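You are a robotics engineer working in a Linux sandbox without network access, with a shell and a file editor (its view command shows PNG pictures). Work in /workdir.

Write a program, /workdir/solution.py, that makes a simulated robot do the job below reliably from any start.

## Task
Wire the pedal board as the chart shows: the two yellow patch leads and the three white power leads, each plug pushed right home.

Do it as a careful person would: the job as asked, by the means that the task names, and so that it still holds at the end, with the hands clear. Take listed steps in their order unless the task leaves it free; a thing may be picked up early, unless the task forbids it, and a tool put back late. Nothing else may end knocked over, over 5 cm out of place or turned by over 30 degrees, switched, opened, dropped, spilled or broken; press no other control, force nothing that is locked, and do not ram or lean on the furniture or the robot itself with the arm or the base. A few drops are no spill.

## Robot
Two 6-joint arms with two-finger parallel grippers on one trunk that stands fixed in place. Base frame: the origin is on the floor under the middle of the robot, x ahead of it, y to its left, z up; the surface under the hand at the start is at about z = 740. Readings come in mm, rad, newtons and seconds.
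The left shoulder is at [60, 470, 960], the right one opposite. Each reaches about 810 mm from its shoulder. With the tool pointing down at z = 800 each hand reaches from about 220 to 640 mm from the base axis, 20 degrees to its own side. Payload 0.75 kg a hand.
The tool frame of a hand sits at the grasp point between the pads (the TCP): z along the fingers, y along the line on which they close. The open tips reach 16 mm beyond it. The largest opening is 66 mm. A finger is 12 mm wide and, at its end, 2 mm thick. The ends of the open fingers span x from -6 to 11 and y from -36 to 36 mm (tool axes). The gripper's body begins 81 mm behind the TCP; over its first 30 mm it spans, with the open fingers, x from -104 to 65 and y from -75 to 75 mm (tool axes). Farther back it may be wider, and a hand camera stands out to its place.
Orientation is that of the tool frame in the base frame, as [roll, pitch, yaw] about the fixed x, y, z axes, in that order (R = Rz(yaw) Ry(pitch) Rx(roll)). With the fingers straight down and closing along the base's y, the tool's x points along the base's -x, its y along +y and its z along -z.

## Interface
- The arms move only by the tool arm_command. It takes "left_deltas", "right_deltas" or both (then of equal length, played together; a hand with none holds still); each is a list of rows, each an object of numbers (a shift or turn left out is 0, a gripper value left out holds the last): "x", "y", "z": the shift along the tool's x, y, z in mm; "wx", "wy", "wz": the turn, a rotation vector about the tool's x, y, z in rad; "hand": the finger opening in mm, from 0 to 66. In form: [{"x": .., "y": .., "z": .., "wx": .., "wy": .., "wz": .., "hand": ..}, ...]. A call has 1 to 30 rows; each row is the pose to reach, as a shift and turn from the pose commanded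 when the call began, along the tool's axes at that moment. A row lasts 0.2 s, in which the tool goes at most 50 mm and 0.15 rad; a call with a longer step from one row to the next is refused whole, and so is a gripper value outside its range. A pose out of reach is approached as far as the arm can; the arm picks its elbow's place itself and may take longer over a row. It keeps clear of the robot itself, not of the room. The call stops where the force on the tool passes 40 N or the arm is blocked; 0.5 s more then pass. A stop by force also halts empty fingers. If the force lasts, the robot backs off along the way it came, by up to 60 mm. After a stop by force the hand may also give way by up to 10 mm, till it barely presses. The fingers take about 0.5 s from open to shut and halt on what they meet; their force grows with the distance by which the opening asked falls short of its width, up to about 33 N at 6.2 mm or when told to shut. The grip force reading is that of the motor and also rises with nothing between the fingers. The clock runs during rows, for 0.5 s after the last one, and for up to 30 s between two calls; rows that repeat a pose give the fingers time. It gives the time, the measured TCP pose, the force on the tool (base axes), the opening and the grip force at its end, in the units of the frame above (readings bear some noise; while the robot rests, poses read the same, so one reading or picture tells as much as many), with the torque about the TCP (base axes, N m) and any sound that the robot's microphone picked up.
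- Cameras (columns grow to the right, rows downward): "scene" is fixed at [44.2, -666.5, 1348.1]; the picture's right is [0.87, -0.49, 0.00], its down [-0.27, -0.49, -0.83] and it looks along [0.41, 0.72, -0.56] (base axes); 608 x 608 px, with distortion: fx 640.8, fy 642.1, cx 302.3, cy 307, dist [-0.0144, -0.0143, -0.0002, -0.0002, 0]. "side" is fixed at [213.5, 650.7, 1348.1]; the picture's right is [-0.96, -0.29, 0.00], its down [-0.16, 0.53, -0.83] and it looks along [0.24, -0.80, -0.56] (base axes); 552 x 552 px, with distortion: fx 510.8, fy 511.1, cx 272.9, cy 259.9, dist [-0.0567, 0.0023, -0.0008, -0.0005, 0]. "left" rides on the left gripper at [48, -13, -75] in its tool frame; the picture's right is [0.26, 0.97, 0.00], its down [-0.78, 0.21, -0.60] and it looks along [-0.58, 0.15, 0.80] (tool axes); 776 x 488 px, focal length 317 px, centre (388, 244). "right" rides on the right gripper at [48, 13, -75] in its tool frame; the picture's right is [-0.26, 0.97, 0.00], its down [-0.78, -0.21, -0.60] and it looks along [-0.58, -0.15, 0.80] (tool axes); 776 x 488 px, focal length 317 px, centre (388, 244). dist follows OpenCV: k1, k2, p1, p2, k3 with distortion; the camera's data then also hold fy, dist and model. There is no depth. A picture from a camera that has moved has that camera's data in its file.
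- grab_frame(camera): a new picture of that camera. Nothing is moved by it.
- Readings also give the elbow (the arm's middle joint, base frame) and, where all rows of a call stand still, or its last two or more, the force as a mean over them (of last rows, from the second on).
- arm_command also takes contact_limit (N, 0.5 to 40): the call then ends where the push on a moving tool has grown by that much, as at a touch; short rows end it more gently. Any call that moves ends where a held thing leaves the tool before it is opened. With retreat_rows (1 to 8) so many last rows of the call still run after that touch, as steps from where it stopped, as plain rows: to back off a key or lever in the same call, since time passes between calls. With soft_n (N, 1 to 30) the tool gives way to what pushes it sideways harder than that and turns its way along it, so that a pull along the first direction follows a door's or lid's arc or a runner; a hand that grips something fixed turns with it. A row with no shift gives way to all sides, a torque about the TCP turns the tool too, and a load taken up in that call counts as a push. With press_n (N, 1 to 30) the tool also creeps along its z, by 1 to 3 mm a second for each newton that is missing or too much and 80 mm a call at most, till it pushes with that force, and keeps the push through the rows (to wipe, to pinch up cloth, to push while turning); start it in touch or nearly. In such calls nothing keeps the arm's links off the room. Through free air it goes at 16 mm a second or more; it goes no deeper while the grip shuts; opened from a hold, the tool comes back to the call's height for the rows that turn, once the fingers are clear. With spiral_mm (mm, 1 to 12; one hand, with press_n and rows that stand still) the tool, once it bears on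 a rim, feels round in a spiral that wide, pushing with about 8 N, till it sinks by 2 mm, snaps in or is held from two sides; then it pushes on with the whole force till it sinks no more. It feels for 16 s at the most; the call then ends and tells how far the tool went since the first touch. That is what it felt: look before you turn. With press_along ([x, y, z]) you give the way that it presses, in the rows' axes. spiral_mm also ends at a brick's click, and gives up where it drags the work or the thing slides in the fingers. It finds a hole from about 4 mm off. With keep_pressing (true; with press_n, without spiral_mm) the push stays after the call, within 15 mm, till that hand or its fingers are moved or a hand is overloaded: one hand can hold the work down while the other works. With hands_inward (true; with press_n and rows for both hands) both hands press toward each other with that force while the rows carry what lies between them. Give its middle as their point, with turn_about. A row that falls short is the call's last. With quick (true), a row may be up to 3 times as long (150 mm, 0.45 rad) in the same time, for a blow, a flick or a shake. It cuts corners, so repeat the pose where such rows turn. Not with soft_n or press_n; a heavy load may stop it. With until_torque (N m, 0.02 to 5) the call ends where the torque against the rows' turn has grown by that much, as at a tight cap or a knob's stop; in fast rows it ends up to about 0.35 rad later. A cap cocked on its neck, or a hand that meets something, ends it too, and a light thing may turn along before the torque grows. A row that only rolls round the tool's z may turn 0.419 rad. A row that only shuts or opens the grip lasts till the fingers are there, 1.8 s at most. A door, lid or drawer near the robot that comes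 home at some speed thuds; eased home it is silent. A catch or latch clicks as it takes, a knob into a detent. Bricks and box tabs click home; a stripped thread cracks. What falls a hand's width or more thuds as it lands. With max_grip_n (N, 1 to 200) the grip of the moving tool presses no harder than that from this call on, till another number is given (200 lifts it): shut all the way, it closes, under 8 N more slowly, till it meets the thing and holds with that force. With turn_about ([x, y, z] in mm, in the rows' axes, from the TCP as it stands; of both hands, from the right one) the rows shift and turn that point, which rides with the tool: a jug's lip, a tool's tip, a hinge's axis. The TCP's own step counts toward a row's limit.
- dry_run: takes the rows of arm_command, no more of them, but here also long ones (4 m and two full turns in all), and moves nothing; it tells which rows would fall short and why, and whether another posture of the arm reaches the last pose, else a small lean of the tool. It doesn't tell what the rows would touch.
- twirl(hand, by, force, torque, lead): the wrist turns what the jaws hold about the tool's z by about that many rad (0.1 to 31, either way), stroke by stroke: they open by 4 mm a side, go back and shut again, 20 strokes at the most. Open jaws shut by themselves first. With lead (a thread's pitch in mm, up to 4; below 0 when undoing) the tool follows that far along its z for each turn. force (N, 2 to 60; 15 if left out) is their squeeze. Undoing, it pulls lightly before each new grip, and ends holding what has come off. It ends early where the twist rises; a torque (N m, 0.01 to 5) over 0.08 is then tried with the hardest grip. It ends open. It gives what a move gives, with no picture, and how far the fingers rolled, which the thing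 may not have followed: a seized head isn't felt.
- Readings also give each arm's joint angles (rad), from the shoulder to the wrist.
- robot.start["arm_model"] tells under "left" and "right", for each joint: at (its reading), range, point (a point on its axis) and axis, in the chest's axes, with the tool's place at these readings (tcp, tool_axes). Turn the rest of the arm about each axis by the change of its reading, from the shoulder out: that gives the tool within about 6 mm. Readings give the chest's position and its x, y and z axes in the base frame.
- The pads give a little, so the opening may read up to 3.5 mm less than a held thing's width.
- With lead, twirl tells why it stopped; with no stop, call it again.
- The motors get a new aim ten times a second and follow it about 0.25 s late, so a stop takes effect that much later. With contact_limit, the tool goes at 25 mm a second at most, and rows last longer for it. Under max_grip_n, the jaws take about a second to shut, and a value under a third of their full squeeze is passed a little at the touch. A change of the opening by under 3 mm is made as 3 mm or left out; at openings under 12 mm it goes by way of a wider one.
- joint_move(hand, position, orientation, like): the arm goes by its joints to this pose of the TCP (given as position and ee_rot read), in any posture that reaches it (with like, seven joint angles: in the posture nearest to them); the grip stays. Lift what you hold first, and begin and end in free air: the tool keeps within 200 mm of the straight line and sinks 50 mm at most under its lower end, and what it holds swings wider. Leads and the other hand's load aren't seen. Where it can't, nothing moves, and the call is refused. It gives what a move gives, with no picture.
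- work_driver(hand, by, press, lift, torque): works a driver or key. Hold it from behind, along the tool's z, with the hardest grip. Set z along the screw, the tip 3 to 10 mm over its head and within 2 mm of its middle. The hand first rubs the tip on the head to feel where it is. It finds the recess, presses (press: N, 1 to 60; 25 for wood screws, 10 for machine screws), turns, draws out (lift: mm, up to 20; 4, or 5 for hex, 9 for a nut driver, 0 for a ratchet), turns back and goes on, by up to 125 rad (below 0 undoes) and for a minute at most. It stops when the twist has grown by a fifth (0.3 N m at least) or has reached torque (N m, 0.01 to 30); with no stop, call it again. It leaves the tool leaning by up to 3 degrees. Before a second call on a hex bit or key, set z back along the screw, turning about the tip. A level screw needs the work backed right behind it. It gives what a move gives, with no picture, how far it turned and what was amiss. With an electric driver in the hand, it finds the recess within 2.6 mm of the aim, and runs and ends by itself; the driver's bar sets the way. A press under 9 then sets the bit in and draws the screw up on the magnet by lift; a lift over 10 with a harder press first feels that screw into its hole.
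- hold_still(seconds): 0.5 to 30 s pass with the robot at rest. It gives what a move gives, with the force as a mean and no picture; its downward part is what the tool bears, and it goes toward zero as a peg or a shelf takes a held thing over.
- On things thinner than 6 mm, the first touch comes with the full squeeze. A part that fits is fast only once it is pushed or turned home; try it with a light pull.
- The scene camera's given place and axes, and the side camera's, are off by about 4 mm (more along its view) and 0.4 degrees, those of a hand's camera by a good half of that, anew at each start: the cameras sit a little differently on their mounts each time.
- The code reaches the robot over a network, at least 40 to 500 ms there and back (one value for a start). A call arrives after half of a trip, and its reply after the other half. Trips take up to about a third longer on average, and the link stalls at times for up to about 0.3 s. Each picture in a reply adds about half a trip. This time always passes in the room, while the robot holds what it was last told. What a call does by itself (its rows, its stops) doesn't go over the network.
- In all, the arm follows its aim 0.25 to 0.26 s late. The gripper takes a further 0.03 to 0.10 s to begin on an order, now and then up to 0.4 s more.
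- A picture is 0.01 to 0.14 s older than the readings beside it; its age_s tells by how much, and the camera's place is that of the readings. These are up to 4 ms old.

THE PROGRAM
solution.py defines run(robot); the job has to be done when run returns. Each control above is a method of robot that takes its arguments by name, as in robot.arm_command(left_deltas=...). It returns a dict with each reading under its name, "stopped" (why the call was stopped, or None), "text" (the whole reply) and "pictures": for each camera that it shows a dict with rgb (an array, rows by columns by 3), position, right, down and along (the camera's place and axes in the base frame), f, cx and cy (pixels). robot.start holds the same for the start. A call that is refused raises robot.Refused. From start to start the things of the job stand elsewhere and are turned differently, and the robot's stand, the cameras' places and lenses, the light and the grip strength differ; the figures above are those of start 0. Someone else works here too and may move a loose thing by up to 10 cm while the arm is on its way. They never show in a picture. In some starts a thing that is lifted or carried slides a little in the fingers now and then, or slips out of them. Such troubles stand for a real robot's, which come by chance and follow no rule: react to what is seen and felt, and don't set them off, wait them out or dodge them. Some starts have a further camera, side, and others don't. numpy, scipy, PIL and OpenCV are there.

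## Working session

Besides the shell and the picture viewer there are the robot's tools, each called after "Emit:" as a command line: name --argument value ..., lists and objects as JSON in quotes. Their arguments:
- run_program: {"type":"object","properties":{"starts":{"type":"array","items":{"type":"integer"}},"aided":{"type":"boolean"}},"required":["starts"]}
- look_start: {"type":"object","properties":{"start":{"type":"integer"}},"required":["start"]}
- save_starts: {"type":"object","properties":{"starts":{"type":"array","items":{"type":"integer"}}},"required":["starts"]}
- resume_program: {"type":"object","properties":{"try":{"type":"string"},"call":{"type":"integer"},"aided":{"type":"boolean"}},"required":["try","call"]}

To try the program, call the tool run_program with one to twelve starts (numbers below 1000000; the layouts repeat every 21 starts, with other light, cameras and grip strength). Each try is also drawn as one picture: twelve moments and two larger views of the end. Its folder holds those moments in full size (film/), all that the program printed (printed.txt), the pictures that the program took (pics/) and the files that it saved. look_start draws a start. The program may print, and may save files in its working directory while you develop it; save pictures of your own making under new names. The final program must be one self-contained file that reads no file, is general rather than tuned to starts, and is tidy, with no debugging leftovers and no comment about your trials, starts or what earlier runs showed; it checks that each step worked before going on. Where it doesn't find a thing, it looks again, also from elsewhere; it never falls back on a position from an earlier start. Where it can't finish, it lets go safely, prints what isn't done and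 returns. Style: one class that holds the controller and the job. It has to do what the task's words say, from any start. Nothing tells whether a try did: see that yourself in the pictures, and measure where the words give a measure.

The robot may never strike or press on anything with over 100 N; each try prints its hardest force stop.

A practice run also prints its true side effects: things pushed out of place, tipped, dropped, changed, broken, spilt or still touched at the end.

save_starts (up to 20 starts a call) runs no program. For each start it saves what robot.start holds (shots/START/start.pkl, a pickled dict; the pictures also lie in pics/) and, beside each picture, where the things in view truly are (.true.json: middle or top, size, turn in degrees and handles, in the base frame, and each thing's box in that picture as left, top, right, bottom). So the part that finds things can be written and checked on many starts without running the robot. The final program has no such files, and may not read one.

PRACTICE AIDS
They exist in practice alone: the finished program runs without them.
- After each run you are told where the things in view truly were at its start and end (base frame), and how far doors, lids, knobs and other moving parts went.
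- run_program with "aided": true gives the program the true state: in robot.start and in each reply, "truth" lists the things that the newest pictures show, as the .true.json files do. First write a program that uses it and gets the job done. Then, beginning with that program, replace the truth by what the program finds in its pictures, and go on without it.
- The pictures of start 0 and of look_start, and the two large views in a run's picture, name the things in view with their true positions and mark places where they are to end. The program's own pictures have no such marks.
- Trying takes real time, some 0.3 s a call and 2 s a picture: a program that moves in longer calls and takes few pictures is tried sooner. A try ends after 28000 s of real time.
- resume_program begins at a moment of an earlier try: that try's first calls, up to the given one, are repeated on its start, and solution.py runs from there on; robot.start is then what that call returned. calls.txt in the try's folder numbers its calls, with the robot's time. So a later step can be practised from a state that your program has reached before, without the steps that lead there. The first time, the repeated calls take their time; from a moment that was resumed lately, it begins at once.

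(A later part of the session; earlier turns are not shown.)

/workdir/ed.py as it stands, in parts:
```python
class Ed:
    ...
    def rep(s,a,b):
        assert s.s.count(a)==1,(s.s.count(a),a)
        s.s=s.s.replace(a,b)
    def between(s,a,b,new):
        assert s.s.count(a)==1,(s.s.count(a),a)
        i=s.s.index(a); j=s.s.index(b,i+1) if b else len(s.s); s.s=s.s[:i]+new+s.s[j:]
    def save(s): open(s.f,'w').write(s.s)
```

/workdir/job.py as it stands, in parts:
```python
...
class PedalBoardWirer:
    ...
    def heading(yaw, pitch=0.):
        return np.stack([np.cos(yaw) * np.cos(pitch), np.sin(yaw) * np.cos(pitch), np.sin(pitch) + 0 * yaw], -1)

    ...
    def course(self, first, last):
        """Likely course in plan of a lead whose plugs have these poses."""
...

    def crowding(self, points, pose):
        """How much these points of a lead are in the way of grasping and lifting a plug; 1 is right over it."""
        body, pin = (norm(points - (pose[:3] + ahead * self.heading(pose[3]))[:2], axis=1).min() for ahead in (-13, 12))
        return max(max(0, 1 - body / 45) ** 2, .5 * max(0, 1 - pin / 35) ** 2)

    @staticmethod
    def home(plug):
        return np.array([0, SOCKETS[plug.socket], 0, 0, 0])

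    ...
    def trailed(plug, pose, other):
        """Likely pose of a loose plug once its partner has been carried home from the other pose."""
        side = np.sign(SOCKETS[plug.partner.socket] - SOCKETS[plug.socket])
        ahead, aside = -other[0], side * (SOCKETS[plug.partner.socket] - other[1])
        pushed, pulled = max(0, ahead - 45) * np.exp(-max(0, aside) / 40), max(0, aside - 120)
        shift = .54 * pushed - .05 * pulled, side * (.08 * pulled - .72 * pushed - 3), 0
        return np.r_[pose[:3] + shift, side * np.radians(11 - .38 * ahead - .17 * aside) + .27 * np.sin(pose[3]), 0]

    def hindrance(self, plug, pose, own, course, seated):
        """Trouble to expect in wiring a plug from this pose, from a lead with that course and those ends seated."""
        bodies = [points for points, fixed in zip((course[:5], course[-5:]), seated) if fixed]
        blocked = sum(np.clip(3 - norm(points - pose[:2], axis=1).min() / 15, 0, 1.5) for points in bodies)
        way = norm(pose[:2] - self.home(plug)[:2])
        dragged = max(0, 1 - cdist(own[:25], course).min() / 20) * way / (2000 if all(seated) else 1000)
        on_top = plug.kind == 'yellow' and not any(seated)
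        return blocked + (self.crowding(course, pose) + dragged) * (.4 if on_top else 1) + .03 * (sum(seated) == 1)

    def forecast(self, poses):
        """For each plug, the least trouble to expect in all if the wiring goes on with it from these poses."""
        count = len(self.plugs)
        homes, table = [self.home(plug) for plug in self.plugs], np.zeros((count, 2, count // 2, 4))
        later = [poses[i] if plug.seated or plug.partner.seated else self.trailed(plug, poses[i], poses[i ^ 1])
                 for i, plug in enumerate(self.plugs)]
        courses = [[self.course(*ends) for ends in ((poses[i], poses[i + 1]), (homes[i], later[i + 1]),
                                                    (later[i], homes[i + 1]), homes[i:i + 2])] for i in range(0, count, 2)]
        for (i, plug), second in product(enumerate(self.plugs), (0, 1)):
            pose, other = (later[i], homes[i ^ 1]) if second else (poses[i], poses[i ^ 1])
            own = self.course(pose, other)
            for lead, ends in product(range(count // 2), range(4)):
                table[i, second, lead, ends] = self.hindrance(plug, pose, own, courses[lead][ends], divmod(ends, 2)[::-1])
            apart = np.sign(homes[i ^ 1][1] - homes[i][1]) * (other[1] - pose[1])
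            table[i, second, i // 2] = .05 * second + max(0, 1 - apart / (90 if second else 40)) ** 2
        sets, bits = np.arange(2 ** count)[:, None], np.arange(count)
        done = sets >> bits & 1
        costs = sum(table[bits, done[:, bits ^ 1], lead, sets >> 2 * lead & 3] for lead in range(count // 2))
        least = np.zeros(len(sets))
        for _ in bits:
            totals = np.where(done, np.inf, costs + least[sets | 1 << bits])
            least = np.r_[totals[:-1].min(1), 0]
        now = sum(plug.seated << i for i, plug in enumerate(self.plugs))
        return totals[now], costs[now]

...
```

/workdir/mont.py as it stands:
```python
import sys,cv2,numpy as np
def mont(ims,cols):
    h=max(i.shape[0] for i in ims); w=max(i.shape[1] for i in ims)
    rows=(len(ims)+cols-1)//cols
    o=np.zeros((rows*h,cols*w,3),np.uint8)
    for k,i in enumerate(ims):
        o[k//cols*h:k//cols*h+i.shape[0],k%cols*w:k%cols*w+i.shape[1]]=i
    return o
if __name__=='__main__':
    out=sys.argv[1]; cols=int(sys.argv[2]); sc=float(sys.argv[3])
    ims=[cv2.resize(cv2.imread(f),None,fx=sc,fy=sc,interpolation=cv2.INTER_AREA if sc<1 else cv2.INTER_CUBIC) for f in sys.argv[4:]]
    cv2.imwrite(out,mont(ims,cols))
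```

```bash
cd /workdir && sed -n 800,1200p job.py
```

```text
        start, end = (shifted(pose, z=max(0, level - pose[2, 3])) for pose in (self.tool(hand), goal))
        first, last = self.posture(hand, start), self.posture(hand, end)
        path = [start]
        for t in np.linspace(0, 1, int(abs(last - first)[3:].max() / .2) + 2)[1:-1]:
            turn = (inv(self.board()) @ self.chain(hand, first + (last - first) * t)[0])[:3, :3]
            path.append(frame(turn, start[:3, 3] + (end[:3, 3] - start[:3, 3]) * t))
        self.go(hand, *path, end, goal, opening=opening, stride=stride)

    def press(self, hand, mouth, force, lead=0.):
        """Square the held plug up on this point of the face and load the joints to push with this force (N).

        The first joint is weak; past its limit the socket's wall takes a sideways share instead."""
        arm, plug, board = self.arms[hand], self.held(hand), self.board()
        error, inside = self.state[LASTING[hand]] + self.state[PASSING[hand]], TIP[arm.plug.kind] - plug[0, 3]
        goal = board @ frame(rot(arm.roll * EX), mouth + (plug[0, 3] + lead) * EX) @ inv(arm.hold)
        q = self.inverse(hand, goal, arm.q + error)[0] - error
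        jac, lever = self.chain(hand, q)[1], goal[:3, :3] @ (arm.hold[:3] @ [inside / 2, 0, 0, 1])
        ahead, aside = (jac.T @ np.r_[way, np.cross(lever, way)] / 1000 / STIFFNESS for way in board[:3, :2].T)
        limit = min(.12, 78 / norm(jac[:3, 0]))
        load = force * ahead - aside * (force * ahead[0] - np.clip(force * ahead[0], -limit, limit)) / aside[0]
        way = np.linalg.solve(jac, np.r_[board[:3, 0], 0, 0, 0])
        lag = np.r_[np.where(way > 0, arm.lag[1], arm.lag[0])[:3], arm.lag.mean(0)[3:]]
        aim, arm.aim = arm.aim, q + lag + load
        if not self.play(hand, [self.chain(hand, aim + (arm.aim - aim) * t)[0] for t in (.5, 1, 1)]):
            raise Setback(self.reading['stopped'] or 'the arm cannot follow')

    # ---------------------------------------------------------------- finding the work

    def prepare(self):
        """Calibrate both cameras on the fingers and on the board."""
        for hand, arm in self.arms.items():
            for x, y in ((None, None), (380, 130), (340, 230), (330, 60), (420, 200)):
                if x is not None and not arm.sighted:
                    self.travel(hand, inv(self.board()) @ self.posed([x, y * SIDE[hand], 990], 0), 150)
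                if not arm.sighted:
                    rgb = self.look(hand)
                    self.fit_fingers(hand, rgb)
                    self.find_board(hand, rgb)
            if not arm.sighted:
                raise Setback('the pedal board was not found')

    def survey(self, x, y, kinds):
        """Look down on this place of the table; measures the seated plugs and gives the loose ones of these kinds."""
        hand = HANDS[int((self.board() @ [x, y, 0, 1])[1] < 0)]
        self.travel(hand, self.reachable(hand, self.posed([x, y, 140], 0)), 100, 66)
        rgb = self.look(hand, 6)
        camera, images = self.camera(hand), {kind: self.plug_colour(rgb, kind) for kind in WIRING}
        for plug in self.plugs:
            near = self.arms[hand].fixed and abs(SOCKETS[plug.socket] - camera[1, 3]) < 130
            if near and (plug.seated or plug.slack >= LOST):
                self.see_seated(camera, images[plug.kind], plug)
        return [plug for kind in kinds for plug in self.find_plugs(camera, images[kind], kind)]

    def find_leads(self):
        found = []
        for k, (x, y) in enumerate(VIEWS):
            found = self.distinct(found + self.survey(x, y, WIRING))
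            leads, mismatches = zip(*(self.pair(kind, found) for kind in WIRING))
            if k >= 3 and max(mismatches) < 15:
                break
        if None in leads:
            raise Setback('not all plugs were found')
        for kind, some in zip(WIRING, leads):
            self.assign(kind, some)

    def locate(self):
        """Find the loose plugs that may have moved, and tell which is which."""
        def weakness(old, new):
            if new is None or new.kind != old.kind:
                return 9 if new is None else 99
            weak = 25 * (max(0, .88 - new.share) + max(0, .65 - new.score / old.score))
            weak += max(0, abs(new.pose[1]) - max(300, abs(old.pose[1]) + 10)) / 15
            return weak if weak < 4.5 and norm(new.pose[:2] - old.partner.pose[:2]) < 420 + old.partner.slack else 99

        def cost(old, new):
            if new is None:
                return weakness(old, new)
            way = norm(old.pose[:2] - new.pose[:2]) + 20 * norm(self.heading(old.pose[3]) - self.heading(new.pose[3]))
            return np.log1p((way / old.slack) ** 2) + weakness(old, new)

        known, found, visited = self.loose(), [], [(0, 1e3)]
        doubtful, matched = [plug for plug in known if plug.slack > STILL], known
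        while doubtful and len(visited) < 12:
            plug = min(doubtful, key=lambda plug: norm(plug.pose[:2] - visited[-1]))
            x, y = self.plug_middle(plug.pose)[:2] + np.random.uniform(-10, 10, 2)
            views = [(min(x - 40, -100), y)] + sorted(VIEWS, key=lambda v: abs(v[1] - y) + abs(v[0] - x + 40) / 2)
            visited.append(next((view for view in views if cdist([view], visited).min() > 35), views[0]))
            found = self.distinct(found + self.survey(*visited[-1], {plug.kind for plug in known}))
            known = self.loose()
            options = found + [None] * len(known)
            costs = np.reshape([cost(a, b) for a in known for b in options], (len(known), len(options)))
            matched = [options[i] for i in linear_sum_assignment(costs)[1]]
            stirred = [new or old for old, new in zip(known, matched)
                       if old.slack > STILL or new and norm(new.pose[:2] - old.pose[:2]) > 15]
            doubtful = [old for old, new in zip(known, matched) if weakness(old, new) > .7 * len(visited) and
                        any(other.kind == old.kind and norm(old.pose[:2] - other.pose[:2]) < 110 + old.slack for other in stirred)]
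        for old, new in zip(known, matched):
            if new is not None:
                old.pose, old.slack = new.pose, STILL

    def inspect(self):
        """Look at the seated plugs whose depth is unknown; once none is loose, at all of them afresh."""
        seated = [plug for plug in self.plugs if plug.seated]
        if not self.loose():
            for plug in seated:
                plug.gap = None
        for x, aside in ((-110, 20), (-150, -20), (-150, 60), (-80, -50)):
            for plug in sorted(seated, key=lambda plug: plug.pose[1]):
                if plug.gap is None:
                    self.survey(x, plug.pose[1] + aside, [])

    # ---------------------------------------------------------------- handling a plug

    def held(self, hand):
        return self.tool(hand) @ self.arms[hand].hold

    def check_grip(self, hand, kind):
        if abs(self.reading[hand + '_grip_width'] - (2 * RADIUS[kind] - 1.7)) > 1.2:
            raise Setback('the fingers do not hold the plug alone')

    def see_hold(self, hand, kind, rgb):
        """Measure how the plug sits between the fingers."""
        arm = self.arms[hand]
        self.check_grip(hand, kind)
        upright = self.posed([0, 0, 0], arm.tilt)
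        plug = upright @ arm.hold
        guess = np.array([plug[0, 3], 0, plug[2, 3], 0, np.arcsin(plug[2, 0])])
        pose, share = self.fit_plug(upright @ self.mount(hand), self.plug_colour(rgb, kind), kind, guess,
                                    [3, .3, 3, .006, .1], (12, 8, 4, 2))
        slid = self.plug_middle(pose) + 13 * EX + self.grasp_pose(kind, np.zeros(5), arm.tilt)[:3, 3]
        if share < .35 or abs(pose[4]) > .3 or abs(slid[0]) > 8 or slid[2] < -3.5:
            raise Setback('the plug sits badly in the fingers')
        arm.hold = inv(upright) @ self.plug_frame(pose)

    def pick(self, hand, plug, tilt, roll=0.):
        """Close the fingers round a plug that lies on the table or sits in its socket."""
        kind, arm, level = plug.kind, self.arms[hand], TABLE + RADIUS[plug.kind]
        arm.tilt, arm.roll = tilt, roll
        self.travel(hand, self.grasp_pose(kind, plug.pose, tilt, 55, roll), 70, 2 * RADIUS[kind] + 8)
        for up in (20, 6):
            rgb = self.look(hand)
            pose, share = self.fit_plug(self.camera(hand), self.plug_colour(rgb, kind), kind, plug.pose,
                                        [3, 3, 1.5, .1, .05], (12, 12, 6, 3, 2))
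            if share < .55:
                raise Setback('the plug is not where it was')
            plug.pose = pose if self.plug_middle(pose)[2] > level + 2.5 else np.r_[pose[:2], level, pose[3], 0]
            self.go(hand, self.grasp_pose(kind, plug.pose, tilt, up, roll), stride=12)
        up = -.5 if plug.pose[2] == level else -2.5
        if self.settle(hand, self.grasp_pose(kind, plug.pose, tilt, up, roll), [2.5, 2, 1.5], 3)[2] > 7:
            raise Setback('something is in the way of the fingers')
        if not self.grip(hand, 0, 3):
            raise Setback('the fingers caught on something')
        self.check_grip(hand, kind)
        pitched = np.r_[0, 0, 0, 0, plug.pose[4]]
        arm.plug, arm.hold = plug, inv(self.grasp_pose(kind, pitched, tilt, up)) @ self.plug_frame(pitched)

    def draw_back(self, hand, way, up=0.):
        """Pull the held plug back along its own length."""
        self.go(hand, shifted(self.tool(hand), *(up * EZ - way * self.held(hand)[:3, 0])), stride=12)

    def lay(self, hand, plug, pose):
        """Put the held plug down on the table."""
        arm = self.arms[hand]
        goal, arm.roll = self.grasp_pose(plug.kind, pose, arm.tilt, 1.5), 0.
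        level = min(45, goal[2, 3] + norm(goal[:2, 3] - self.tool(hand)[:2, 3]))
        self.travel(hand, shifted(goal, z=10), level, stride=20)
        self.go(hand, goal, stride=6)
        plug.pose = pose
        self.release(hand)

    def release(self, hand):
        arm = self.arms[hand]
        arm.plug = arm.hold = None
        self.grip(hand, min(66, max(20, self.reading[hand + '_grip_width'] + 9)))
        here = self.tool(hand)
        self.go(hand, shifted(here, *rot(arm.roll * EX)[:, 2] * max(0, 60 - here[2, 3])), stride=20)

    def push(self, hand, plug, force):
        """Push along the plug, harder whenever it stops, until it snaps home; False if it does not enter.

        A long pin wedges if the hand drifts, so while it slides in it is kept on the line where it entered."""
        kind, self.snapped, here = plug.kind, False, self.held(hand)
        mouth, gap = None, -here[0, 3]
        for _ in range(26):
            before, sliding = gap, 13 < gap < TIP[kind] - 6
            if mouth is None or not sliding:
                mouth = here[:3, 3] + gap * here[:3, 0]
                mouth[0] = 0
            self.press(hand, mouth, force, 3. if sliding else 1.5 * (gap < TIP[kind] - 3))
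            here = self.held(hand)
            gap = -here[0, 3]
            if self.snapped:
                self.press(hand, mouth, min(force, 18), 1.)
            if self.snapped or gap < -4 or force >= PROBE[kind] and gap > TIP[kind] - 3:
                break
            if before - gap < (2 if force < 25 else .7) or force < 10:
                force += 3
            if force > (16 if gap > 14 else 31 if TIP[kind] - 6 > gap > 1 else 22):
                break
        self.press(hand, mouth, 0)
        return self.snapped or gap < TIP[kind] - 3

    def make_fast(self, hand, plug):
        """Unless it has snapped in, see how the held plug sits and push again; False if it is not well inside."""
        gap = 0
        for _ in range(3):
            if self.snapped:
                return True
            self.doubt_board(1.5)
            self.see_hold(hand, plug.kind, self.look(hand))
            gap = FLUSH[plug.kind] - self.held(hand)[0, 3]
            if gap > TIP[plug.kind] - 3 or not self.push(hand, plug, 13):
                return False
            if gap < 1.5:
                break
        return self.snapped or gap < TIP[plug.kind] / 2

    def tip_at(self, hand, x, y=0., z=0.):
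        """Tool pose that brings the tip of the held plug to this place before its socket."""
        arm = self.arms[hand]
        return frame(rot(arm.roll * EX), [x - TIP[arm.plug.kind], SOCKETS[arm.plug.socket] + y, z]) @ inv(arm.hold)

    def insert(self, hand, plug):
        """Aim the held plug at its socket and push it home."""
        for y, z in AIMS:
            self.go(hand, self.tip_at(hand, -12, y, z), self.tip_at(hand, -9, y, z), stride=10)
            self.see_hold(hand, plug.kind, self.look(hand))
            self.go(hand, self.tip_at(hand, -5, y, z), stride=5, insist=True)
            if norm(self.settle(hand, self.tip_at(hand, -2, y, z), [3, 1.5, 1.5], 5)[1:]) > 4:
                raise Setback('the plug is held back')
            self.go(hand, self.tip_at(hand, .5, y, z), stride=5)
            if self.push(hand, plug, 4) and self.make_fast(hand, plug):
                return
            self.draw_back(hand, self.held(hand)[0, 3] + TIP[plug.kind] + 5)
        raise Setback('the plug does not go into its socket')

    def best_roll(self, hand, plug, tilt):
        return ROLLS[self.seat_costs(hand, plug.kind, plug.socket, tilt).argmin()]

    def leave_seated(self, hand, plug, firm):
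        plug.seated, plug.firm, plug.pose, plug.slack = True, firm, self.home(plug), STILL
        plug.gap = 0. if self.snapped else None
        self.release(hand)

    def stir(self, plug, target):
        """Note which loose plugs may move as this one is taken to the target."""
        swept = np.vstack([self.course(plug.pose + (target - plug.pose) * [t, t, 0, 0, 0], plug.partner.pose)
                           for t in (0, .5, 1)])
        for other in self.loose():
            if cdist(swept, self.course(other.pose, other.partner.pose)).min() < 25:
                other.slack = max(other.slack, 15)
        plug.slack, plug.partner.slack = 30, 50

    def wire(self, plug, stage):
        """Take the plug to this place on the table, or else to its socket, or to a place from where an arm can."""
        if plug.slack > STILL:
            raise Setback('the plug is not to be seen')
        grasps, sockets = self.grasp_costs(plug.kind, plug.pose), self.socket_costs(plug.kind, plug.socket)
        costs = grasps + (sockets if stage is None else self.grasp_costs(plug.kind, stage) + CARRYING)
        if stage is None and costs.min() > sockets.min() + RELAY:
            spot, carry = self.staging(plug, grasps, sockets)
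            if spot is not None:
                stage, costs = spot, carry
        if np.isinf(costs.min()):
            raise Setback('the plug is out of reach')
        side, k = np.unravel_index(costs.argmin(), costs.shape)
        hand = HANDS[side]
        self.stir(plug, self.home(plug) if stage is None else stage)
        self.pick(hand, plug, TILTS[k])
        self.draw_back(hand, TIP[plug.kind] + 3, 5)
        if stage is not None:
            return self.lay(hand, plug, stage)
        if not plug.partner.seated:
            plug.partner.pose = self.trailed(plug.partner, plug.partner.pose, plug.pose)
        self.arms[hand].roll = self.best_roll(hand, plug, TILTS[k])
        self.travel(hand, self.tip_at(hand, -15, 0, 30), 45, stride=20)
        self.see_hold(hand, plug.kind, self.look(hand, 3))
        self.insert(hand, plug)
        self.leave_seated(hand, plug, self.snapped)

    def reseat(self, plug):
        """Take hold of a plug that stands out of its socket and push it home."""
        costs = self.socket_costs(plug.kind, plug.socket)
        side, k = np.unravel_index(costs.argmin(), costs.shape)
        hand, plug.pose = HANDS[side], self.home(plug) - [plug.gap or 0, 0, 0, 0, 0]
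        try:
            self.pick(hand, plug, TILTS[k], self.best_roll(hand, plug, TILTS[k]))
        except Setback:
            if plug.gap is None:
                self.lose(plug, self.home(plug))
            plug.gap = None
            raise
        plug.seated = self.snapped = False
        if not self.make_fast(hand, plug):
            self.draw_back(hand, self.held(hand)[0, 3] + TIP[plug.kind] + 5)
            self.insert(hand, plug)
        self.leave_seated(hand, plug, True)

    @staticmethod
    def lose(plug, place):
        """Note that a plug was last seen at this place and has to be looked for."""
        plug.seated, plug.firm, plug.slack = False, False, LOST
        plug.pose = np.r_[min(-50, place[0]), place[1], TABLE + RADIUS[plug.kind], 0, 0]

    def put_down(self, hand):
        """Lay the held plug on a free place of the table, unless it is gone or well inside its socket."""
        arm = self.arms[hand]
        plug, arm.plug, place = arm.plug, None, self.held(hand)[:3, 3]
        self.lose(plug, place)
        if self.reading[hand + '_grip_width'] > 5 and norm(place - self.home(plug)[:3]) > .55 * TIP[plug.kind]:
            self.draw_back(hand, max(0, place[0] + TIP[plug.kind] + 25))
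            grasps = np.full((len(HANDS), len(TILTS)), np.inf)
            grasps[HANDS.index(hand), abs(TILTS - arm.tilt).argmin()] = 0
            spot = self.staging(plug, grasps, self.socket_costs(plug.kind, plug.socket))[0]
            self.lay(hand, plug, plug.pose if spot is None else spot)

    def recover(self):
        """Put down whatever is held and lift the hands."""
        for hand, arm in self.arms.items():
            if arm.plug is not None:
                self.put_down(hand)
            if arm.hold is not None or self.tool(hand)[2, 3] < 45:
                self.release(hand)
            if not arm.anchored:
                self.anchor(hand)

    def undone(self):
        return [plug for plug in self.plugs if not (plug.seated and plug.firm) or plug.gap is None or plug.gap > 1.5]

    def advance(self):
        """Do the next step of the job; False when nothing is left to do."""
        self.recover()
        if not self.plugs:
            self.prepare()
            self.find_leads()
        self.locate()
        self.inspect()
        if not self.undone():
            return False
        out = [plug for plug in self.undone() if plug.seated and (plug.turns < 4 or not self.loose())]
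        plug, stage = (min(out, key=lambda plug: plug.turns), None) if out else self.next_move()
        plug.turns += 1
        self.reseat(plug) if plug.seated else self.wire(plug, stage)
        return True

    def attempt(self, step, *arguments):
        """Carry out a step; None if it met with a setback."""
        try:
            return step(*arguments)
        except (Setback, self.robot.Refused) as why:
            print('Setback:', why)
            return None

    def run(self):
        for _ in range(STEPS):
            if self.attempt(self.advance) is False:
                break
        for _ in range(2):
            self.attempt(self.recover)
            for hand in HANDS:
                self.attempt(self.park, hand)
        if not self.plugs:
            print('Not done: the board or its leads were not found.')
        for plug in self.undone():
            print(f'Not done: the {plug.kind} plug of {plug.socket} is not known to be home.')
```

```bash
cd /workdir && cat dev.py && cat c2.py && cat ov.sh && cat ed.py && cat rp.py
```

```text
# ======================= development harness =======================
import pickle, time, os, traceback, sys, builtins
np.set_printoptions(linewidth=200, suppress=True, precision=1)
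LOG = open('log.txt', 'w')
def print(*a): builtins.print(*a, file=LOG, flush=True)
f = lambda v, n=1: '[' + ' '.join(f'{x:.{n}f}' for x in v) + ']'
class Proxy:
    def __init__(self, robot):
        self.r = robot; self.start = robot.start; self.Refused = robot.Refused; self.log = []; self.n = 0; self.top = 0
    def __getattr__(self, name):
        def call(**kw):
            out = getattr(self.r, name)(**kw); self.n += 1
            self.log.append((self.n, name, kw if name != 'arm_command' else list(kw), {k: v for k, v in out.items() if k not in ('pictures', 'text')}))
            if out.get('stopped'): print('! STOP', self.n, out['stopped'])
            for l in out.get('text', '').split('\n'):
                if (not l.startswith(('left', 'right', 'chest', 't:', 'taken', 'stop', 'stops')) or 'reach' in l or ' hand' in l) and 'stops so far' not in l and l.strip() != 'heard: snap' and l.strip(): print('! TEXT', self.n, l[:200])
            return out
        return call
class Dev(PedalBoardWirer):
    def look(self, hand, *a, **k):
        before = self.tool(hand); B = PedalBoardWirer.look
        try: self.rgb = B(self, hand, *a, **k)
        finally:
            d = twist(before, self.tool(hand))
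            print(f'    look {self.robot.n} {hand} m={self.matches} tcp', f(self.tool(hand)[:3, 3]), 'corr', f(d[:3]), f(d[3:] * 1000, 0), 'board', f(self.state[:3]), round(self.state[3] * 1000, 1))
            self.robot.log[-1][3]['est'] = dict(hand=hand, camera=self.camera(hand), tool=self.tool(hand), state=self.state.copy(), mount=self.mount(hand), width=self.reading[hand + '_grip_width'], board=self.board(), tilt=self.arms[hand].tilt)
        return self.rgb
    def find_board(self, hand, rgb):
        ok = super().find_board(hand, rgb); print('  find_board', self.robot.n, hand, ok, f(self.state[:3]), round(self.state[3] * 1000, 1)); return ok
    def fit_fingers(self, hand, rgb):
        share = super().fit_fingers(hand, rgb); print('  fingers', hand, round(share, 2), f(self.state[MOUNT[hand]][:3]), f(self.state[MOUNT[hand]][3:] * 1000)); return share
    def fit_plug(self, camera, image, kind, guess, spread, reaches, *a, **k):
        out = super().fit_plug(camera, image, kind, guess, spread, reaches, *a, **k); pose, share = out[:2]
        if reaches[0] > 8:
            uv, n = self.plug_outline(camera, kind, pose[:3], self.heading(pose[3], pose[4]))
            c = np.int32(np.clip(uv.mean(0), [110, 110], [665, 377]))
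            I = cv2.resize(self.rgb[c[1] - 110:c[1] + 110, c[0] - 110:c[0] + 110, ::-1], None, fx=2, fy=2, interpolation=cv2.INTER_CUBIC)
            for u in (uv - c + 110.5) * 2 - .5: cv2.circle(I, np.int32(u * 16), 18, (0, 0, 255), -1, cv2.LINE_AA, 4)
            I = np.ascontiguousarray(I[::-1, ::-1]); cv2.putText(I, f'{self.robot.n} {share:.2f}', (5, 25), 0, .9, (0, 255, 0), 2)
            cv2.imwrite(f'fit{self.robot.n:03d}.jpg', I)
            print('     fit', kind, f(pose[:3]), f(np.degrees(pose[3:])), round(share, 2))
        return out
    def survey(self, *a):
        P = super().survey(*a); print('     seen', *[f'{p.kind[0]}{f([p.pose[0], p.pose[1], np.degrees(p.pose[3])], 0)}{p.share:.2f}/{p.score:.0f}' for p in self.distinct(P)], '| gaps', *[f'{p.kind[0]}{SOCKETS[p.socket]:.0f}:{p.gap:.1f}' for p in self.plugs if p.seated and p.gap is not None]); return P
    def find_leads(self):
        super().find_leads()
        for p in self.plugs: print('  plan', p.kind, f([p.pose[0], p.pose[1], np.degrees(p.pose[3])], 0), p.socket, SOCKETS[p.socket])
    def wire(self, plug, stage):
        self.cur = plug; print(f'WIRE {self.robot.n} {plug.socket} {SOCKETS[plug.socket]} real {time.time() - T0:.0f}' + (' SHIFT' if stage is not None else ''))
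        return super().wire(plug, stage)
    def attempt(self, step, *a):
        def inner():
            try: return step(*a)
            except (Setback, self.robot.Refused) as e:
                print('! SETBACK', self.robot.n, [fr.name for fr in traceback.extract_tb(e.__traceback__)][1:][-5:]); raise
        return super().attempt(inner)
    def next_move(self):
        self.save(str(self.robot.n)); print('  loose', *[f'{p.kind[0]}{f([p.pose[0], p.pose[1], np.degrees(p.pose[3])], 0)}>{SOCKETS[p.socket]:.0f}' + '?' * int(p.slack > STILL) for p in self.loose()])
        out = super().next_move(); t, c = self.forecast([p.pose for p in self.plugs]); i = [p is out[0] for p in self.plugs].index(True); print(f'  forecast {t.min():.2f} now {c[i]:.2f}'); return out
    def inspect(self):
        if not self.loose(): self.save(str(self.robot.n))
        n = self.robot.n; super().inspect()
        if self.robot.n > n: print('INSPECT', self.robot.n, *[f'{p.kind[0]}{SOCKETS[p.socket]:.0f}:{p.gap if p.gap is None else round(p.gap, 1)}' for p in self.plugs])
    def reseat(self, plug):
        self.cur = plug; print(f'RESEAT {self.robot.n} {plug.socket} {plug.gap}')
        return super().reseat(plug)
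    def go(self, hand, *goals, **k):
        arm = self.arms[hand]; q0 = arm.q; super().go(hand, *goals, **k)
        self.robot.log[-1][3]['go'] = dict(hand=hand, q0=q0, q=arm.q, command=arm.command, aim=self.inverse(hand, arm.command, arm.q)[0], way=arm.way, miss=twist(goals[-1], self.tool(hand)), lag=arm.lag.copy(), tool=self.tool(hand))
    def pick(self, hand, plug, tilt, *a):
        print(f' PICK {self.robot.n} {hand} tilt {np.degrees(tilt):.0f} at', f([plug.pose[0], plug.pose[1], np.degrees(plug.pose[3])], 0))
        try: super().pick(hand, plug, tilt, *a)
        finally: self.show(hand, f'   picked {self.tool(hand)[2, 3] - self.grasp_pose(plug.kind, plug.pose, tilt)[2, 3]:.1f}')
    def lay(self, hand, plug, pose, *a):
        print(f' LAY {self.robot.n}', f(pose)); super().lay(hand, plug, pose, *a)
    def push(self, hand, plug, *a, **k):
        self.show(hand, '      at  ', True); n = self.robot.n
        ok = super().push(hand, plug, *a, **k); self.show(hand, f' PUSH {ok} snap {self.snapped} n {self.robot.n - n} max {self.peak_force} roll {np.degrees(self.arms[hand].roll):.0f} q {f(self.arms[hand].q, 2)}', True); self.peak_force = 0; return ok
    def make_fast(self, hand, plug):
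        ok = super().make_fast(hand, plug)
        if not self.snapped: print(f' FAST {self.robot.n} {ok}')
        return ok
    peak_force = 0
    def press(self, hand, kind, force, *a, **k):
        self.peak_force = max(self.peak_force, force)
        try: super().press(hand, kind, force, *a, **k)
        finally: self.show(hand, f'      F {force:2.0f}' + ' SNAP' * self.snapped, True)
    def save(self, name):
        d = {k: v for k, v in self.__dict__.items() if k not in ('robot', 'rgb', 'landmarks')}
        d['reading'] = {k: v for k, v in d['reading'].items() if k != 'pictures'}
        pickle.dump(d, open(f'ck_{name}.pkl', 'wb'))
    @classmethod
    def load(cls, robot, run, n):
        j = cls.__new__(cls); j.__dict__.update(pickle.load(open(f'/workdir/runs/{run}/ck_{n}.pkl', 'rb'))); j.robot = robot; robot.n = n
        j.landmarks = j.draw_landmarks()
        return j
    def show(self, hand, tag='', tip=False):
        r = self.reading; arm = self.arms[hand]
        P = self.held(hand) @ frame(place=[TIP[self.cur.kind], 0, 0]) if tip else self.tool(hand)
        print(tag, self.robot.n, f(P[:3, 3] - ([0, SOCKETS[self.cur.socket], 0] if tip else 0)), f(np.degrees([P[1, 0], P[2, 0]])) if tip else '', 'F', f(self.board()[:3, :3].T @ r[hand + '_contact_force']), 'w', r[hand + '_grip_width'], r[hand + '_grasp_force'])
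def run(robot):
    global T0
    p = Proxy(robot); T0 = time.time()
    try: experiment(p)
    except Exception: print(traceback.format_exc())
    pickle.dump(p.log, open('log.pkl', 'wb')); print('END real', round(time.time() - T0), 'calls', p.n)
def experiment(robot):
    Dev(robot).run()
import sys,re,glob
from rp import *
from job import *
from mont import mont
j=PedalBoardWirer.__new__(PedalBoardWirer)
def near(camera,rgb,kind,pose):
    image = np.maximum(*(j.plug_colour(rgb, k) for k in WIRING))
    way = j.heading(pose[3])
    view = j.rectify(image, camera, pose[:3], way, np.cross(EZ, way), (121, 81), 1.)
    view = cv2.morphologyEx(view, cv2.MORPH_TOPHAT, np.ones((25, 25), np.uint8))
    along, aside = np.meshgrid(np.arange(-60, 61), np.arange(-40, 41))
    bright = cv2.morphologyEx(np.uint8(view > .4 * np.median(view[38:43, 38:57])), cv2.MORPH_OPEN, np.ones((3, 3), np.uint8))
    other = (bright > 0) & (abs(aside) > RADIUS[kind] + 2.5) & (along > -48) & (along < TIP[kind] + 5) & (abs(aside)<25)
    return np.c_[along[other], aside[other]],view,other
ims=[]
for run,s in [(int(a.split(':')[0]),int(a.split(':')[1])) for a in sys.argv[1:]]:
    L=looks(run,s);lines=open(f'runs/{run:03d}_start{s}/log.txt').read().split('\n')
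    for i,l in enumerate(lines):
        m=re.match(r' PICK (\d+) \w+ tilt \d+ at \[(\S+) (\S+) (\S+)\]',l)
        if not m or not lines[i-1].startswith('WIRE'): continue
        n=int(m[1]);kind='white' if ' V ' in lines[i-1] else 'yellow'
        pose=np.array([float(m[2]),float(m[3]),TABLE+RADIUS[kind],np.radians(float(m[4])),0]);mid=j.plug_middle(pose)
        ks=[]
        for k in sorted(L,reverse=True):
            if k>n: continue
            if L[k]['tool'][2,3]<120: break
            ks.append(k)
        if not ks: continue
        k=min(ks,key=lambda k:norm(L[k]['tool'][:2,3]-mid[:2]+[35,0]));off=L[k]['tool'][:2,3]-mid[:2]
        if abs(off[1])>45 or off[0]>15 or off[0]<-90: continue
        img=rgb(L[k]);pose,sh=j.fit_plug(L[k]['camera'],j.plug_colour(img,kind),kind,pose,[2,2,.3,.05,.01],(3,2))
        pts,view,other=near(L[k]['camera'],img,kind,pose)
        res=next(x for x in lines[i:] if 'picked' in x).split()[1]
        if len(pts)<3: print('.',end='');continue
        way=j.heading(pose[3]);V=j.rectify(img,L[k]['camera'],pose[:3],way,np.cross(EZ,way),(242,162),2.)[...,::-1].copy()
        for a,b in pts: V[2*(b+40),2*(a+60)]=(0,0,255)
        cv2.putText(V,f'{run}/{s} {n} p{res} {lines[i-2].split()[-1]}',(2,14),0,.5,(0,255,0),1);ims.append(V)
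cv2.imwrite('tmp/m.png',mont(ims,5));print(len(ims))
#!/bin/bash
# ov.sh run
for d in $(ls -d runs/$1_start* | sort -t t -k3 -n); do echo "== $d $(grep -c '^WIRE' $d/log.txt) wires, $(grep -c 'PUSH False' $d/log.txt) misses, $(grep -c ' LAY' $d/log.txt) lays; $(grep END $d/log.txt)"; grep -E '^! |^Setback|^Not done|RESEAT|FAST|Traceback|Error' $d/log.txt | cut -c1-170 | head -${2:-8}; grep INSPECT $d/log.txt | tail -1; done
class Ed:
    def __init__(s,f='job.py'): s.f=f; s.s=open(f).read()
    def rep(s,a,b):
        assert s.s.count(a)==1,(s.s.count(a),a)
        s.s=s.s.replace(a,b)
    def between(s,a,b,new):
        assert s.s.count(a)==1,(s.s.count(a),a)
        i=s.s.index(a); j=s.s.index(b,i+1) if b else len(s.s); s.s=s.s[:i]+new+s.s[j:]
    def save(s): open(s.f,'w').write(s.s)
import pickle,glob,numpy as np,cv2,os,json
np.set_printoptions(linewidth=200,suppress=True,precision=2)
def looks(run,s=None):
    run=glob.glob(f'/workdir/runs/{run:03d}_start{"*" if s is None else s}')[0]
    log=pickle.load(open(run+'/log.pkl','rb'));files=[f for f in sorted(glob.glob(run+'/pics/*.png'),key=lambda f:int(os.path.basename(f).split('_')[0])) if not os.path.basename(f).startswith('000')]
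    G=[l for l in log if l[1]=='grab_frame'];files=files[-len(G):]
    return {l[0]:dict(l[3].get('est',{}),file=f,truth=l[3].get('truth'),cam=l[2]['camera']) for l,f in zip(G,files)}
def rgb(l): return np.ascontiguousarray(cv2.imread(l['file'])[...,::-1])
def blank(cls,s=0):
    class R: start=pickle.load(open(f'/workdir/shots/{s}/start.pkl','rb'))
    return cls(R())
```

```bash
cd /workdir && cp job.py old/job_v6.py && cat a12.py && cat tr.py && time python3 a12.py 2>&1 | tail -30
```

```text
from d1 import *
import time,sys
for s in (map(int,sys.argv[1:]) if sys.argv[1:] else range(21)):
    j=layout(s);t=time.time();out=[]
    tot=j.forecast([p.pose for p in j.plugs])[0].min()
    while j.loose():
        c=j.forecast([p.pose for p in j.plugs])[1]
        p,spot=j.next_move();i=j.plugs.index(p) if 0 else [q is p for q in j.plugs].index(True);p.turns+=1
        txt=f'{p.kind[0]}{p.pose[1]:.0f}'
        if spot is not None: txt+=f'~SHIFT[{spot[0]:.0f},{spot[1]:.0f}]';p.pose=spot
        else:
            txt+=f'>{SOCKETS[p.socket]:.0f}'
            if not p.partner.seated: p.partner.pose=j.trailed(p.partner,p.partner.pose,p.pose)
            p.seated=True;p.pose=j.home(p)
        out.append(txt+(f'!{c[i]:.1f}' if c[i]>.15 else ''))
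    print(s,f'{time.time()-t:.0f}s {tot:.2f}',*out,flush=True)
import re,glob,numpy as np,sys,pickle
from job import *
np.set_printoptions(linewidth=200,suppress=True,precision=2)
P={}
for k in WIRING:
    for a,b in WIRING[k]: P[SOCKETS[a]]=SOCKETS[b];P[SOCKETS[b]]=SOCKETS[a]
D=[]
for d in sorted(glob.glob('runs/02[2-9]_start*')):
    prev=None;w=None;bad=False
    for l in open(d+'/log.txt'):
        if l.startswith('  loose'):
            cur={float(m[5]):(m[1],np.array([float(m[2]),float(m[3]),0,np.radians((float(m[4])+180)%360-180),0]),m[6]) for m in re.finditer(r'(\w)\[(\S+) (\S+) (\S+)\]>(\S+?)(\??)(?=\s)',l)}
            if prev and w in prev and w not in cur and P[w] in prev and P[w] in cur and not bad and not cur[P[w]][2]:
                D.append((d[5:],prev[w][0],w,prev[w][1],prev[P[w]][1],cur[P[w]][1]))
            prev=cur;bad=False
        if l.startswith('WIRE'): w=float(re.search(r'(\S+) real',l)[1])
        if 'SETBACK' in l: bad=True
pickle.dump(D,open('tmp/trail.pkl','wb'))
E=[]
for name,k,w,a,b,c in D:
    sock={v:n for n,v in SOCKETS.items()}
    plug=SimpleNamespace(socket=sock[P[w]],partner=SimpleNamespace(socket=sock[w]))
    p=PedalBoardWirer.trailed(plug,b,a);e=(c-p)[:2];E.append(e)
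    side=np.sign(w-P[w])
    if norm(e)>18: print(name,k,w,'first',a[:2],round(np.degrees(a[3])),'other',b[:2],round(np.degrees(b[3])),'moved',(c-b)[:2],'pred',(p-b)[:2].round(),'sep',round(side*(a[1]-b[1])),'aside',side*(w-a[1]))
print(len(E),np.std(E,0),np.median(np.abs(E),0))
Still running in the background as job /tmp/bash_jobs.1000/69f60540487a (pid 6816).
```

```bash
cat /tmp/bash_jobs.1000/69f60540487a/stdout | tail -25; cd /workdir; cat d1.py; top -bn1 | head -12
```

```text
from job import *
np.set_printoptions(linewidth=200,suppress=True,precision=2)
P={}
for k in WIRING:
    for a,b in WIRING[k]: P[SOCKETS[a]]=SOCKETS[b];P[SOCKETS[b]]=SOCKETS[a]
D=[]
for d in sorted(glob.glob('runs/02[2-9]_start*')):
    prev=None;w=None;bad=False
    for l in open(d+'/log.txt'):
        if l.startswith('  loose'):
            cur={float(m[5]):(m[1],np.array([float(m[2]),float(m[3]),0,np.radians((float(m[4])+180)%360-180),0]),m[6]) for m in re.finditer(r'(\w)\[(\S+) (\S+) (\S+)\]>(\S+?)(\??)(?=\s)',l)}
            if prev and w in prev and w not in cur and P[w] in prev and P[w] in cur and not bad and not cur[P[w]][2]:
                D.append((d[5:],prev[w][0],w,prev[w][1],prev[P[w]][1],cur[P[w]][1]))
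            prev=cur;bad=False
        if l.startswith('WIRE'): w=float(re.search(r'(\S+) real',l)[1])
        if 'SETBACK' in l: bad=True
pickle.dump(D,open('tmp/trail.pkl','wb'))
E=[]
for name,k,w,a,b,c in D:
    sock={v:n for n,v in SOCKETS.items()}
    plug=SimpleNamespace(socket=sock[P[w]],partner=SimpleNamespace(socket=sock[w]))
    p=PedalBoardWirer.trailed(plug,b,a);e=(c-p)[:2];E.append(e)
    side=np.sign(w-P[w])
    if norm(e)>18: print(name,k,w,'first',a[:2],round(np.degrees(a[3])),'other',b[:2],round(np.degrees(b[3])),'moved',(c-b)[:2],'pred',(p-b)[:2].round(),'sep',round(side*(a[1]-b[1])),'aside',side*(w-a[1]))
print(len(E),np.std(E,0),np.median(np.abs(E),0))
from rp import *
from job import *
from mont import mont
L=pickle.load(open('tmp/lay.pkl','rb'))
def layout(s,cls=PedalBoardWirer):
    j=blank(cls);B,P=L[s];R=rot(EZ*np.radians(B[2]))[:2,:2]
    j.state[:4]=[B[0]-530,B[1]-40,0,np.radians(B[2])]
    F=[]
    for k,c,y in P:
        k='white' if k[0]=='w' else 'yellow';yaw=np.radians(y-B[2]);m=(np.array(c[:2])-B[:2])@R
        F.append(SimpleNamespace(kind=k,share=1,pose=np.r_[m+(12.5+1 if k=='white' else 13)*j.heading(yaw)[:2],TABLE+RADIUS[k],yaw,0]))
    for k in WIRING: j.assign(k,j.pair(k,F)[0])
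    return j
def draw(j,title):
    I=np.full((250,520,3),70,np.uint8);sc=.7
    P=lambda p:np.int32(np.c_[260-p[:,1]*sc,25-p[:,0]*sc])
    for n,y in SOCKETS.items():
        if any(n in pr for k in WIRING for pr in WIRING[k]):
            cv2.circle(I,P(np.array([[0,y]]))[0],4,(255,255,255) if 'V' in n else (0,220,255),-1)
    for x in(-100,-200):cv2.line(I,(0,int(25-x*sc)),(520,int(25-x*sc)),(90,90,90))
    for p in sorted(j.plugs,key=lambda p:p.kind):
        c=(255,255,255) if p.kind=='white' else (0,220,255)
        cv2.polylines(I,[P(j.course(p.pose,p.partner.pose))],False,c,1,cv2.LINE_AA)
        h=j.heading(p.pose[3])[:2]
        cv2.polylines(I,[P(np.array([p.pose[:2],p.pose[:2]-26*h]))],False,c,7,cv2.LINE_AA)
        cv2.polylines(I,[P(np.array([p.pose[:2],p.pose[:2]+TIP[p.kind]*h]))],False,(180,180,180),3,cv2.LINE_AA)
        if not p.seated:cv2.polylines(I,[P(np.array([p.pose[:2],[0,SOCKETS[p.socket]]]))],False,(0,160,0),1,cv2.LINE_AA)
    cv2.putText(I,title,(5,22),0,.7,(0,255,0),2)
    return I
if __name__=='__main__':
    cv2.imwrite('tmp/m.png',mont([draw(layout(s),str(s)) for s in range(21)],3))
top - 01:41:06 up  6:09,  0 users,  load average: 1.00, 0.91, 0.96
Tasks: 83 total, 2 running, 81 sleep, 0 d-sleep, 0 stopped, 0 zombie
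%Cpu(s): 52.4 us,  0.0 sy,  0.0 ni, 47.6 id,  0.0 wa,  0.0 hi,  0.0 si,  0.0 st 
MiB Mem :   3984.7 total,   3468.4 free,    451.2 used,    299.1 buff/cache     
MiB Swap:      0.0 total,      0.0 free,      0.0 used.   3533.5 avail Mem 

  PID USER      PR  NI    VIRT    RES    SHR S  %CPU  %MEM     TIME+ COMMAND
 6821 agent     20   0  549940 154028  54016 R  97.9   3.8   9:45.52 python3.13
    1 root      10 -10   63532  12540   9220 S   0.0   0.3   1:05.33 process_a+
    2 root      20   0       0      0      0 S   0.0   0.0   0:00.02 kthreadd
    3 root      20   0       0      0      0 S   0.0   0.0   0:00.00 pool_work+
    4 root       0 -20       0      0      0 I   0.0   0.0   0:00.00 kworker/R+
```

```bash
cd /workdir && cat > e1.py <<'EOF'
from ed import Ed
e=Ed()
e.between("    def crowding(self, points, pose):","    @staticmethod\n    def home(",'''    def crowding(self, points, pose):
        """How much these points of a lead are in the way of grasping and lifting a plug; 1 is right over it."""
        body, pin = (norm(points - (pose[:3] + ahead * self.heading(pose[3]))[:2], axis=-1).min(-1)
                     for ahead in (-13, 12))
        return np.maximum(np.maximum(0, 1 - body / 45) ** 2, .5 * np.maximum(0, 1 - pin / 35) ** 2)

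''')
e.rep('''        pushed, pulled = max(0, ahead - 45) * np.exp(-max(0, aside) / 40), max(0, aside - 120)
''','''        close = np.clip((110 - norm(pose[:2] - other[:2])) / 60, 0, 1)
        pushed, pulled = close * max(0, ahead - 45) * np.exp(-max(0, aside) / 40), max(0, aside - 120)
''')
e.between("    def hindrance(self","        sets, bits =",'''    def hindrance(self, plug, pose, other, courses):
        """Trouble to expect in wiring a plug from this pose, for each lead (rows) and each set of its seated ends."""
        seated, near = np.array([[0, 0], [1, 0], [0, 1], [1, 1]]), norm(courses - pose[:2], axis=-1)
        bodies = np.stack([near[..., :5].min(-1), near[..., -5:].min(-1)], -1)
        blocked = (np.clip(3 - bodies / 15, 0, 1.5) * seated).sum(-1)
        apart = cdist(courses.reshape(-1, 2), self.course(pose, other)[:25]).reshape(-1, 4, 25 * near.shape[-1]).min(-1)
        dragged = np.maximum(0, 1 - apart / 20) * norm(pose[:2] - self.home(plug)[:2]) / [1000, 1000, 1000, 2000]
        cover = self.crowding(courses, pose)
        cover += cover ** 2 * [0, 2, 2, 2]
        return blocked + (cover + dragged) * [.4 if plug.kind == 'yellow' else 1, 1, 1, 1] + [0, .03, .03, 0]

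    def forecast(self, poses):
        """For each plug, the least trouble to expect in all if the wiring goes on with it from these poses."""
        count = len(self.plugs)
        homes, table = [self.home(plug) for plug in self.plugs], np.zeros((count, 2, count // 2, 4))
        later = [poses[i] if plug.seated or plug.partner.seated else self.trailed(plug, poses[i], poses[i ^ 1])
                 for i, plug in enumerate(self.plugs)]
        courses = np.array([[self.course(*ends) for ends in ((poses[i], poses[i + 1]), (homes[i], later[i + 1]),
                                                             (later[i], homes[i + 1]), homes[i:i + 2])]
                            for i in range(0, count, 2)])
        for (i, plug), second in product(enumerate(self.plugs), (0, 1)):
            pose, other = (later[i], homes[i ^ 1]) if second else (poses[i], poses[i ^ 1])
            doubt = (pose - poses[i]) * [1, 1, 0, 0, 0]
            table[i, second] = np.max([self.hindrance(plug, pose + doubt * t, other, courses)
                                       for t in ((-.8, -.3, .3) if second else (0,))], 0)
            apart = np.sign(homes[i ^ 1][1] - homes[i][1]) * (other[1] - pose[1])
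            table[i, second, i // 2] = .05 * second + max(0, 1 - apart / (90 if second else 40)) ** 2
''')
e.rep("if self.snapped or gap < -4 or","if self.snapped or gap < -2.5 or")
e.save()
EOF
python3 e1.py; sleep 120; cat /tmp/bash_jobs.1000/69f60540487a/stdout | tail -25
```

```text
    p=PedalBoardWirer.trailed(plug,b,a);e=(c-p)[:2];E.append(e)
    side=np.sign(w-P[w])
    if norm(e)>18: print(name,k,w,'first',a[:2],round(np.degrees(a[3])),'other',b[:2],round(np.degrees(b[3])),'moved',(c-b)[:2],'pred',(p-b)[:2].round(),'sep',round(side*(a[1]-b[1])),'aside',side*(w-a[1]))
print(len(E),np.std(E,0),np.median(np.abs(E),0))
0 28s 0.53 y-125>-155 y-68>-105 w5>-65 w58>25 y96>-25 w189>105 y148>155!0.2 w242>195 w-208>65 w-247>-195!0.2
1 32s 0.70 y-120>-155 y-56>-105 w-34>-65 w24>25 y60>-25 y108>155 w-214>65 w-250>-195!0.2 w164>105!0.3 w222>195
2 14s 0.43 y-101>-105 y-231>-155 w-34>-65 w33>25 y137>155 y65>-25 w200>105 w252>195 w-246>65 w-282>-195!0.2
3 20s 0.43 y-137>-155 y-54>-105 w-30>-65 w39>25 w-188>65 w-226>-195 y114>-25 y161>155 w210>105 w258>195
4 22s 0.48 y-136>-155 y-67>-105 w-18>-65 w45>25 y68>-25 y124>155 w174>105 w233>195 w-197>65!0.2 w-233>-195
5 28s 0.64 y-95>-105 y-182>-155 w-3>25 w-63>-65 y54>-25 y108>155 w171>105!0.2 w224>195 w-202>65 w-240>-195!0.2
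6 44s 1.22 w134~SHIFT[-28,204] y-112>-155 y-57>-105 w-30>-65 w28>25 y83>-25 w204>195 y138>155!0.3 w87>105 w-187>65 w-215>-195!0.2
7 27s 0.69 y-104>-105 y-183>-155 w138>105 w198>195 y92>155 w-48>-65 y22>-25!0.3 w31>25 w-216>65 w-244>-195
8 17s 0.44 y-129>-155 y-53>-105 w-12>-65 w49>25 w-184>65 w-218>-195 y84>-25 y140>155 w230>105 w282>195
9 32s 1.65 y14~SHIFT[-119,-26] w164>105 w215>195 w-40>25 w-91>-65 y62>155 y-31>-25!0.2 y-161>-105 y-219>-155 w-280>65 w-313>-195
10 38s 0.73 y-154>-155 y-89>-105 w-34>-65 w29>25 w-204>65 w-245>-195 y85>-25 w165>105 y132>155!0.4 w219>195
11 34s 1.54 y-102~SHIFT[-143,-172] y-58>-105 w50>25!0.2 w-57>-65 w-159>65!0.2 y-262>-155 w-203>-195!0.2 y103>-25 y141>155 w189>105 w242>195
12 9s 0.41 y-167>-155 y-64>-105 w-49>-65 w23>25 y80>-25 y132>155 w242>105 w287>195 w-221>65 w-259>-195
13 26s 0.88 y-128>-155 y-62>-105 w-20>-65 w38>25 w-177>65!0.4 w-214>-195!0.2 y97>-25 y148>155 w243>105 w292>195
14 19s 0.53 y-114>-105 y-194>-155 w1>25 w-57>-65 y40>-25 y100>155 w204>195 w93>105 w-242>65 w-272>-195
15 22s 0.47 y-117>-155 y-64>-105 w-27>-65 w24>25 y98>-25 y148>155 w-190>65 w-231>-195!0.2 w179>105 w235>195
16 27s 1.22 y68~SHIFT[-157,138] w-24>25 w-76>-65 y138>155 y-35>-25!0.2 y-113>-105 y-187>-155 w193>105 w246>195 w-220>65 w-255>-195!0.2
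17 20s 0.90 w-39>25 w-91>-65 y-129>-105!0.2 w-168>65!0.2 y-203>-155 w-207>-195 y73>-25 y128>155 w221>105 w274>195
18 34s 1.62 w-214>-195 w-121>65 y-59>-155!0.3 y-0>-105!0.4 w-43>-65 w27>25!0.3 y75>-25 w108>105 y124>155!0.3 w245>195
19 40s 1.18 w210~SHIFT[-126,210] y-106>-105 y-167>-155 w1>25 w-50>-65 y37>-25!0.3 y96>155 w210>195 w100>105 w-204>65 w-243>-195
20 44s 2.19 w-215~SHIFT[-53,-285] w-167~SHIFT[-49,-237] y-75>-105 y-182>-155 y124>155 w-26>-65 y63>-25 w39>25 w187>105 w241>195 w-237>65 w-273>-195
```

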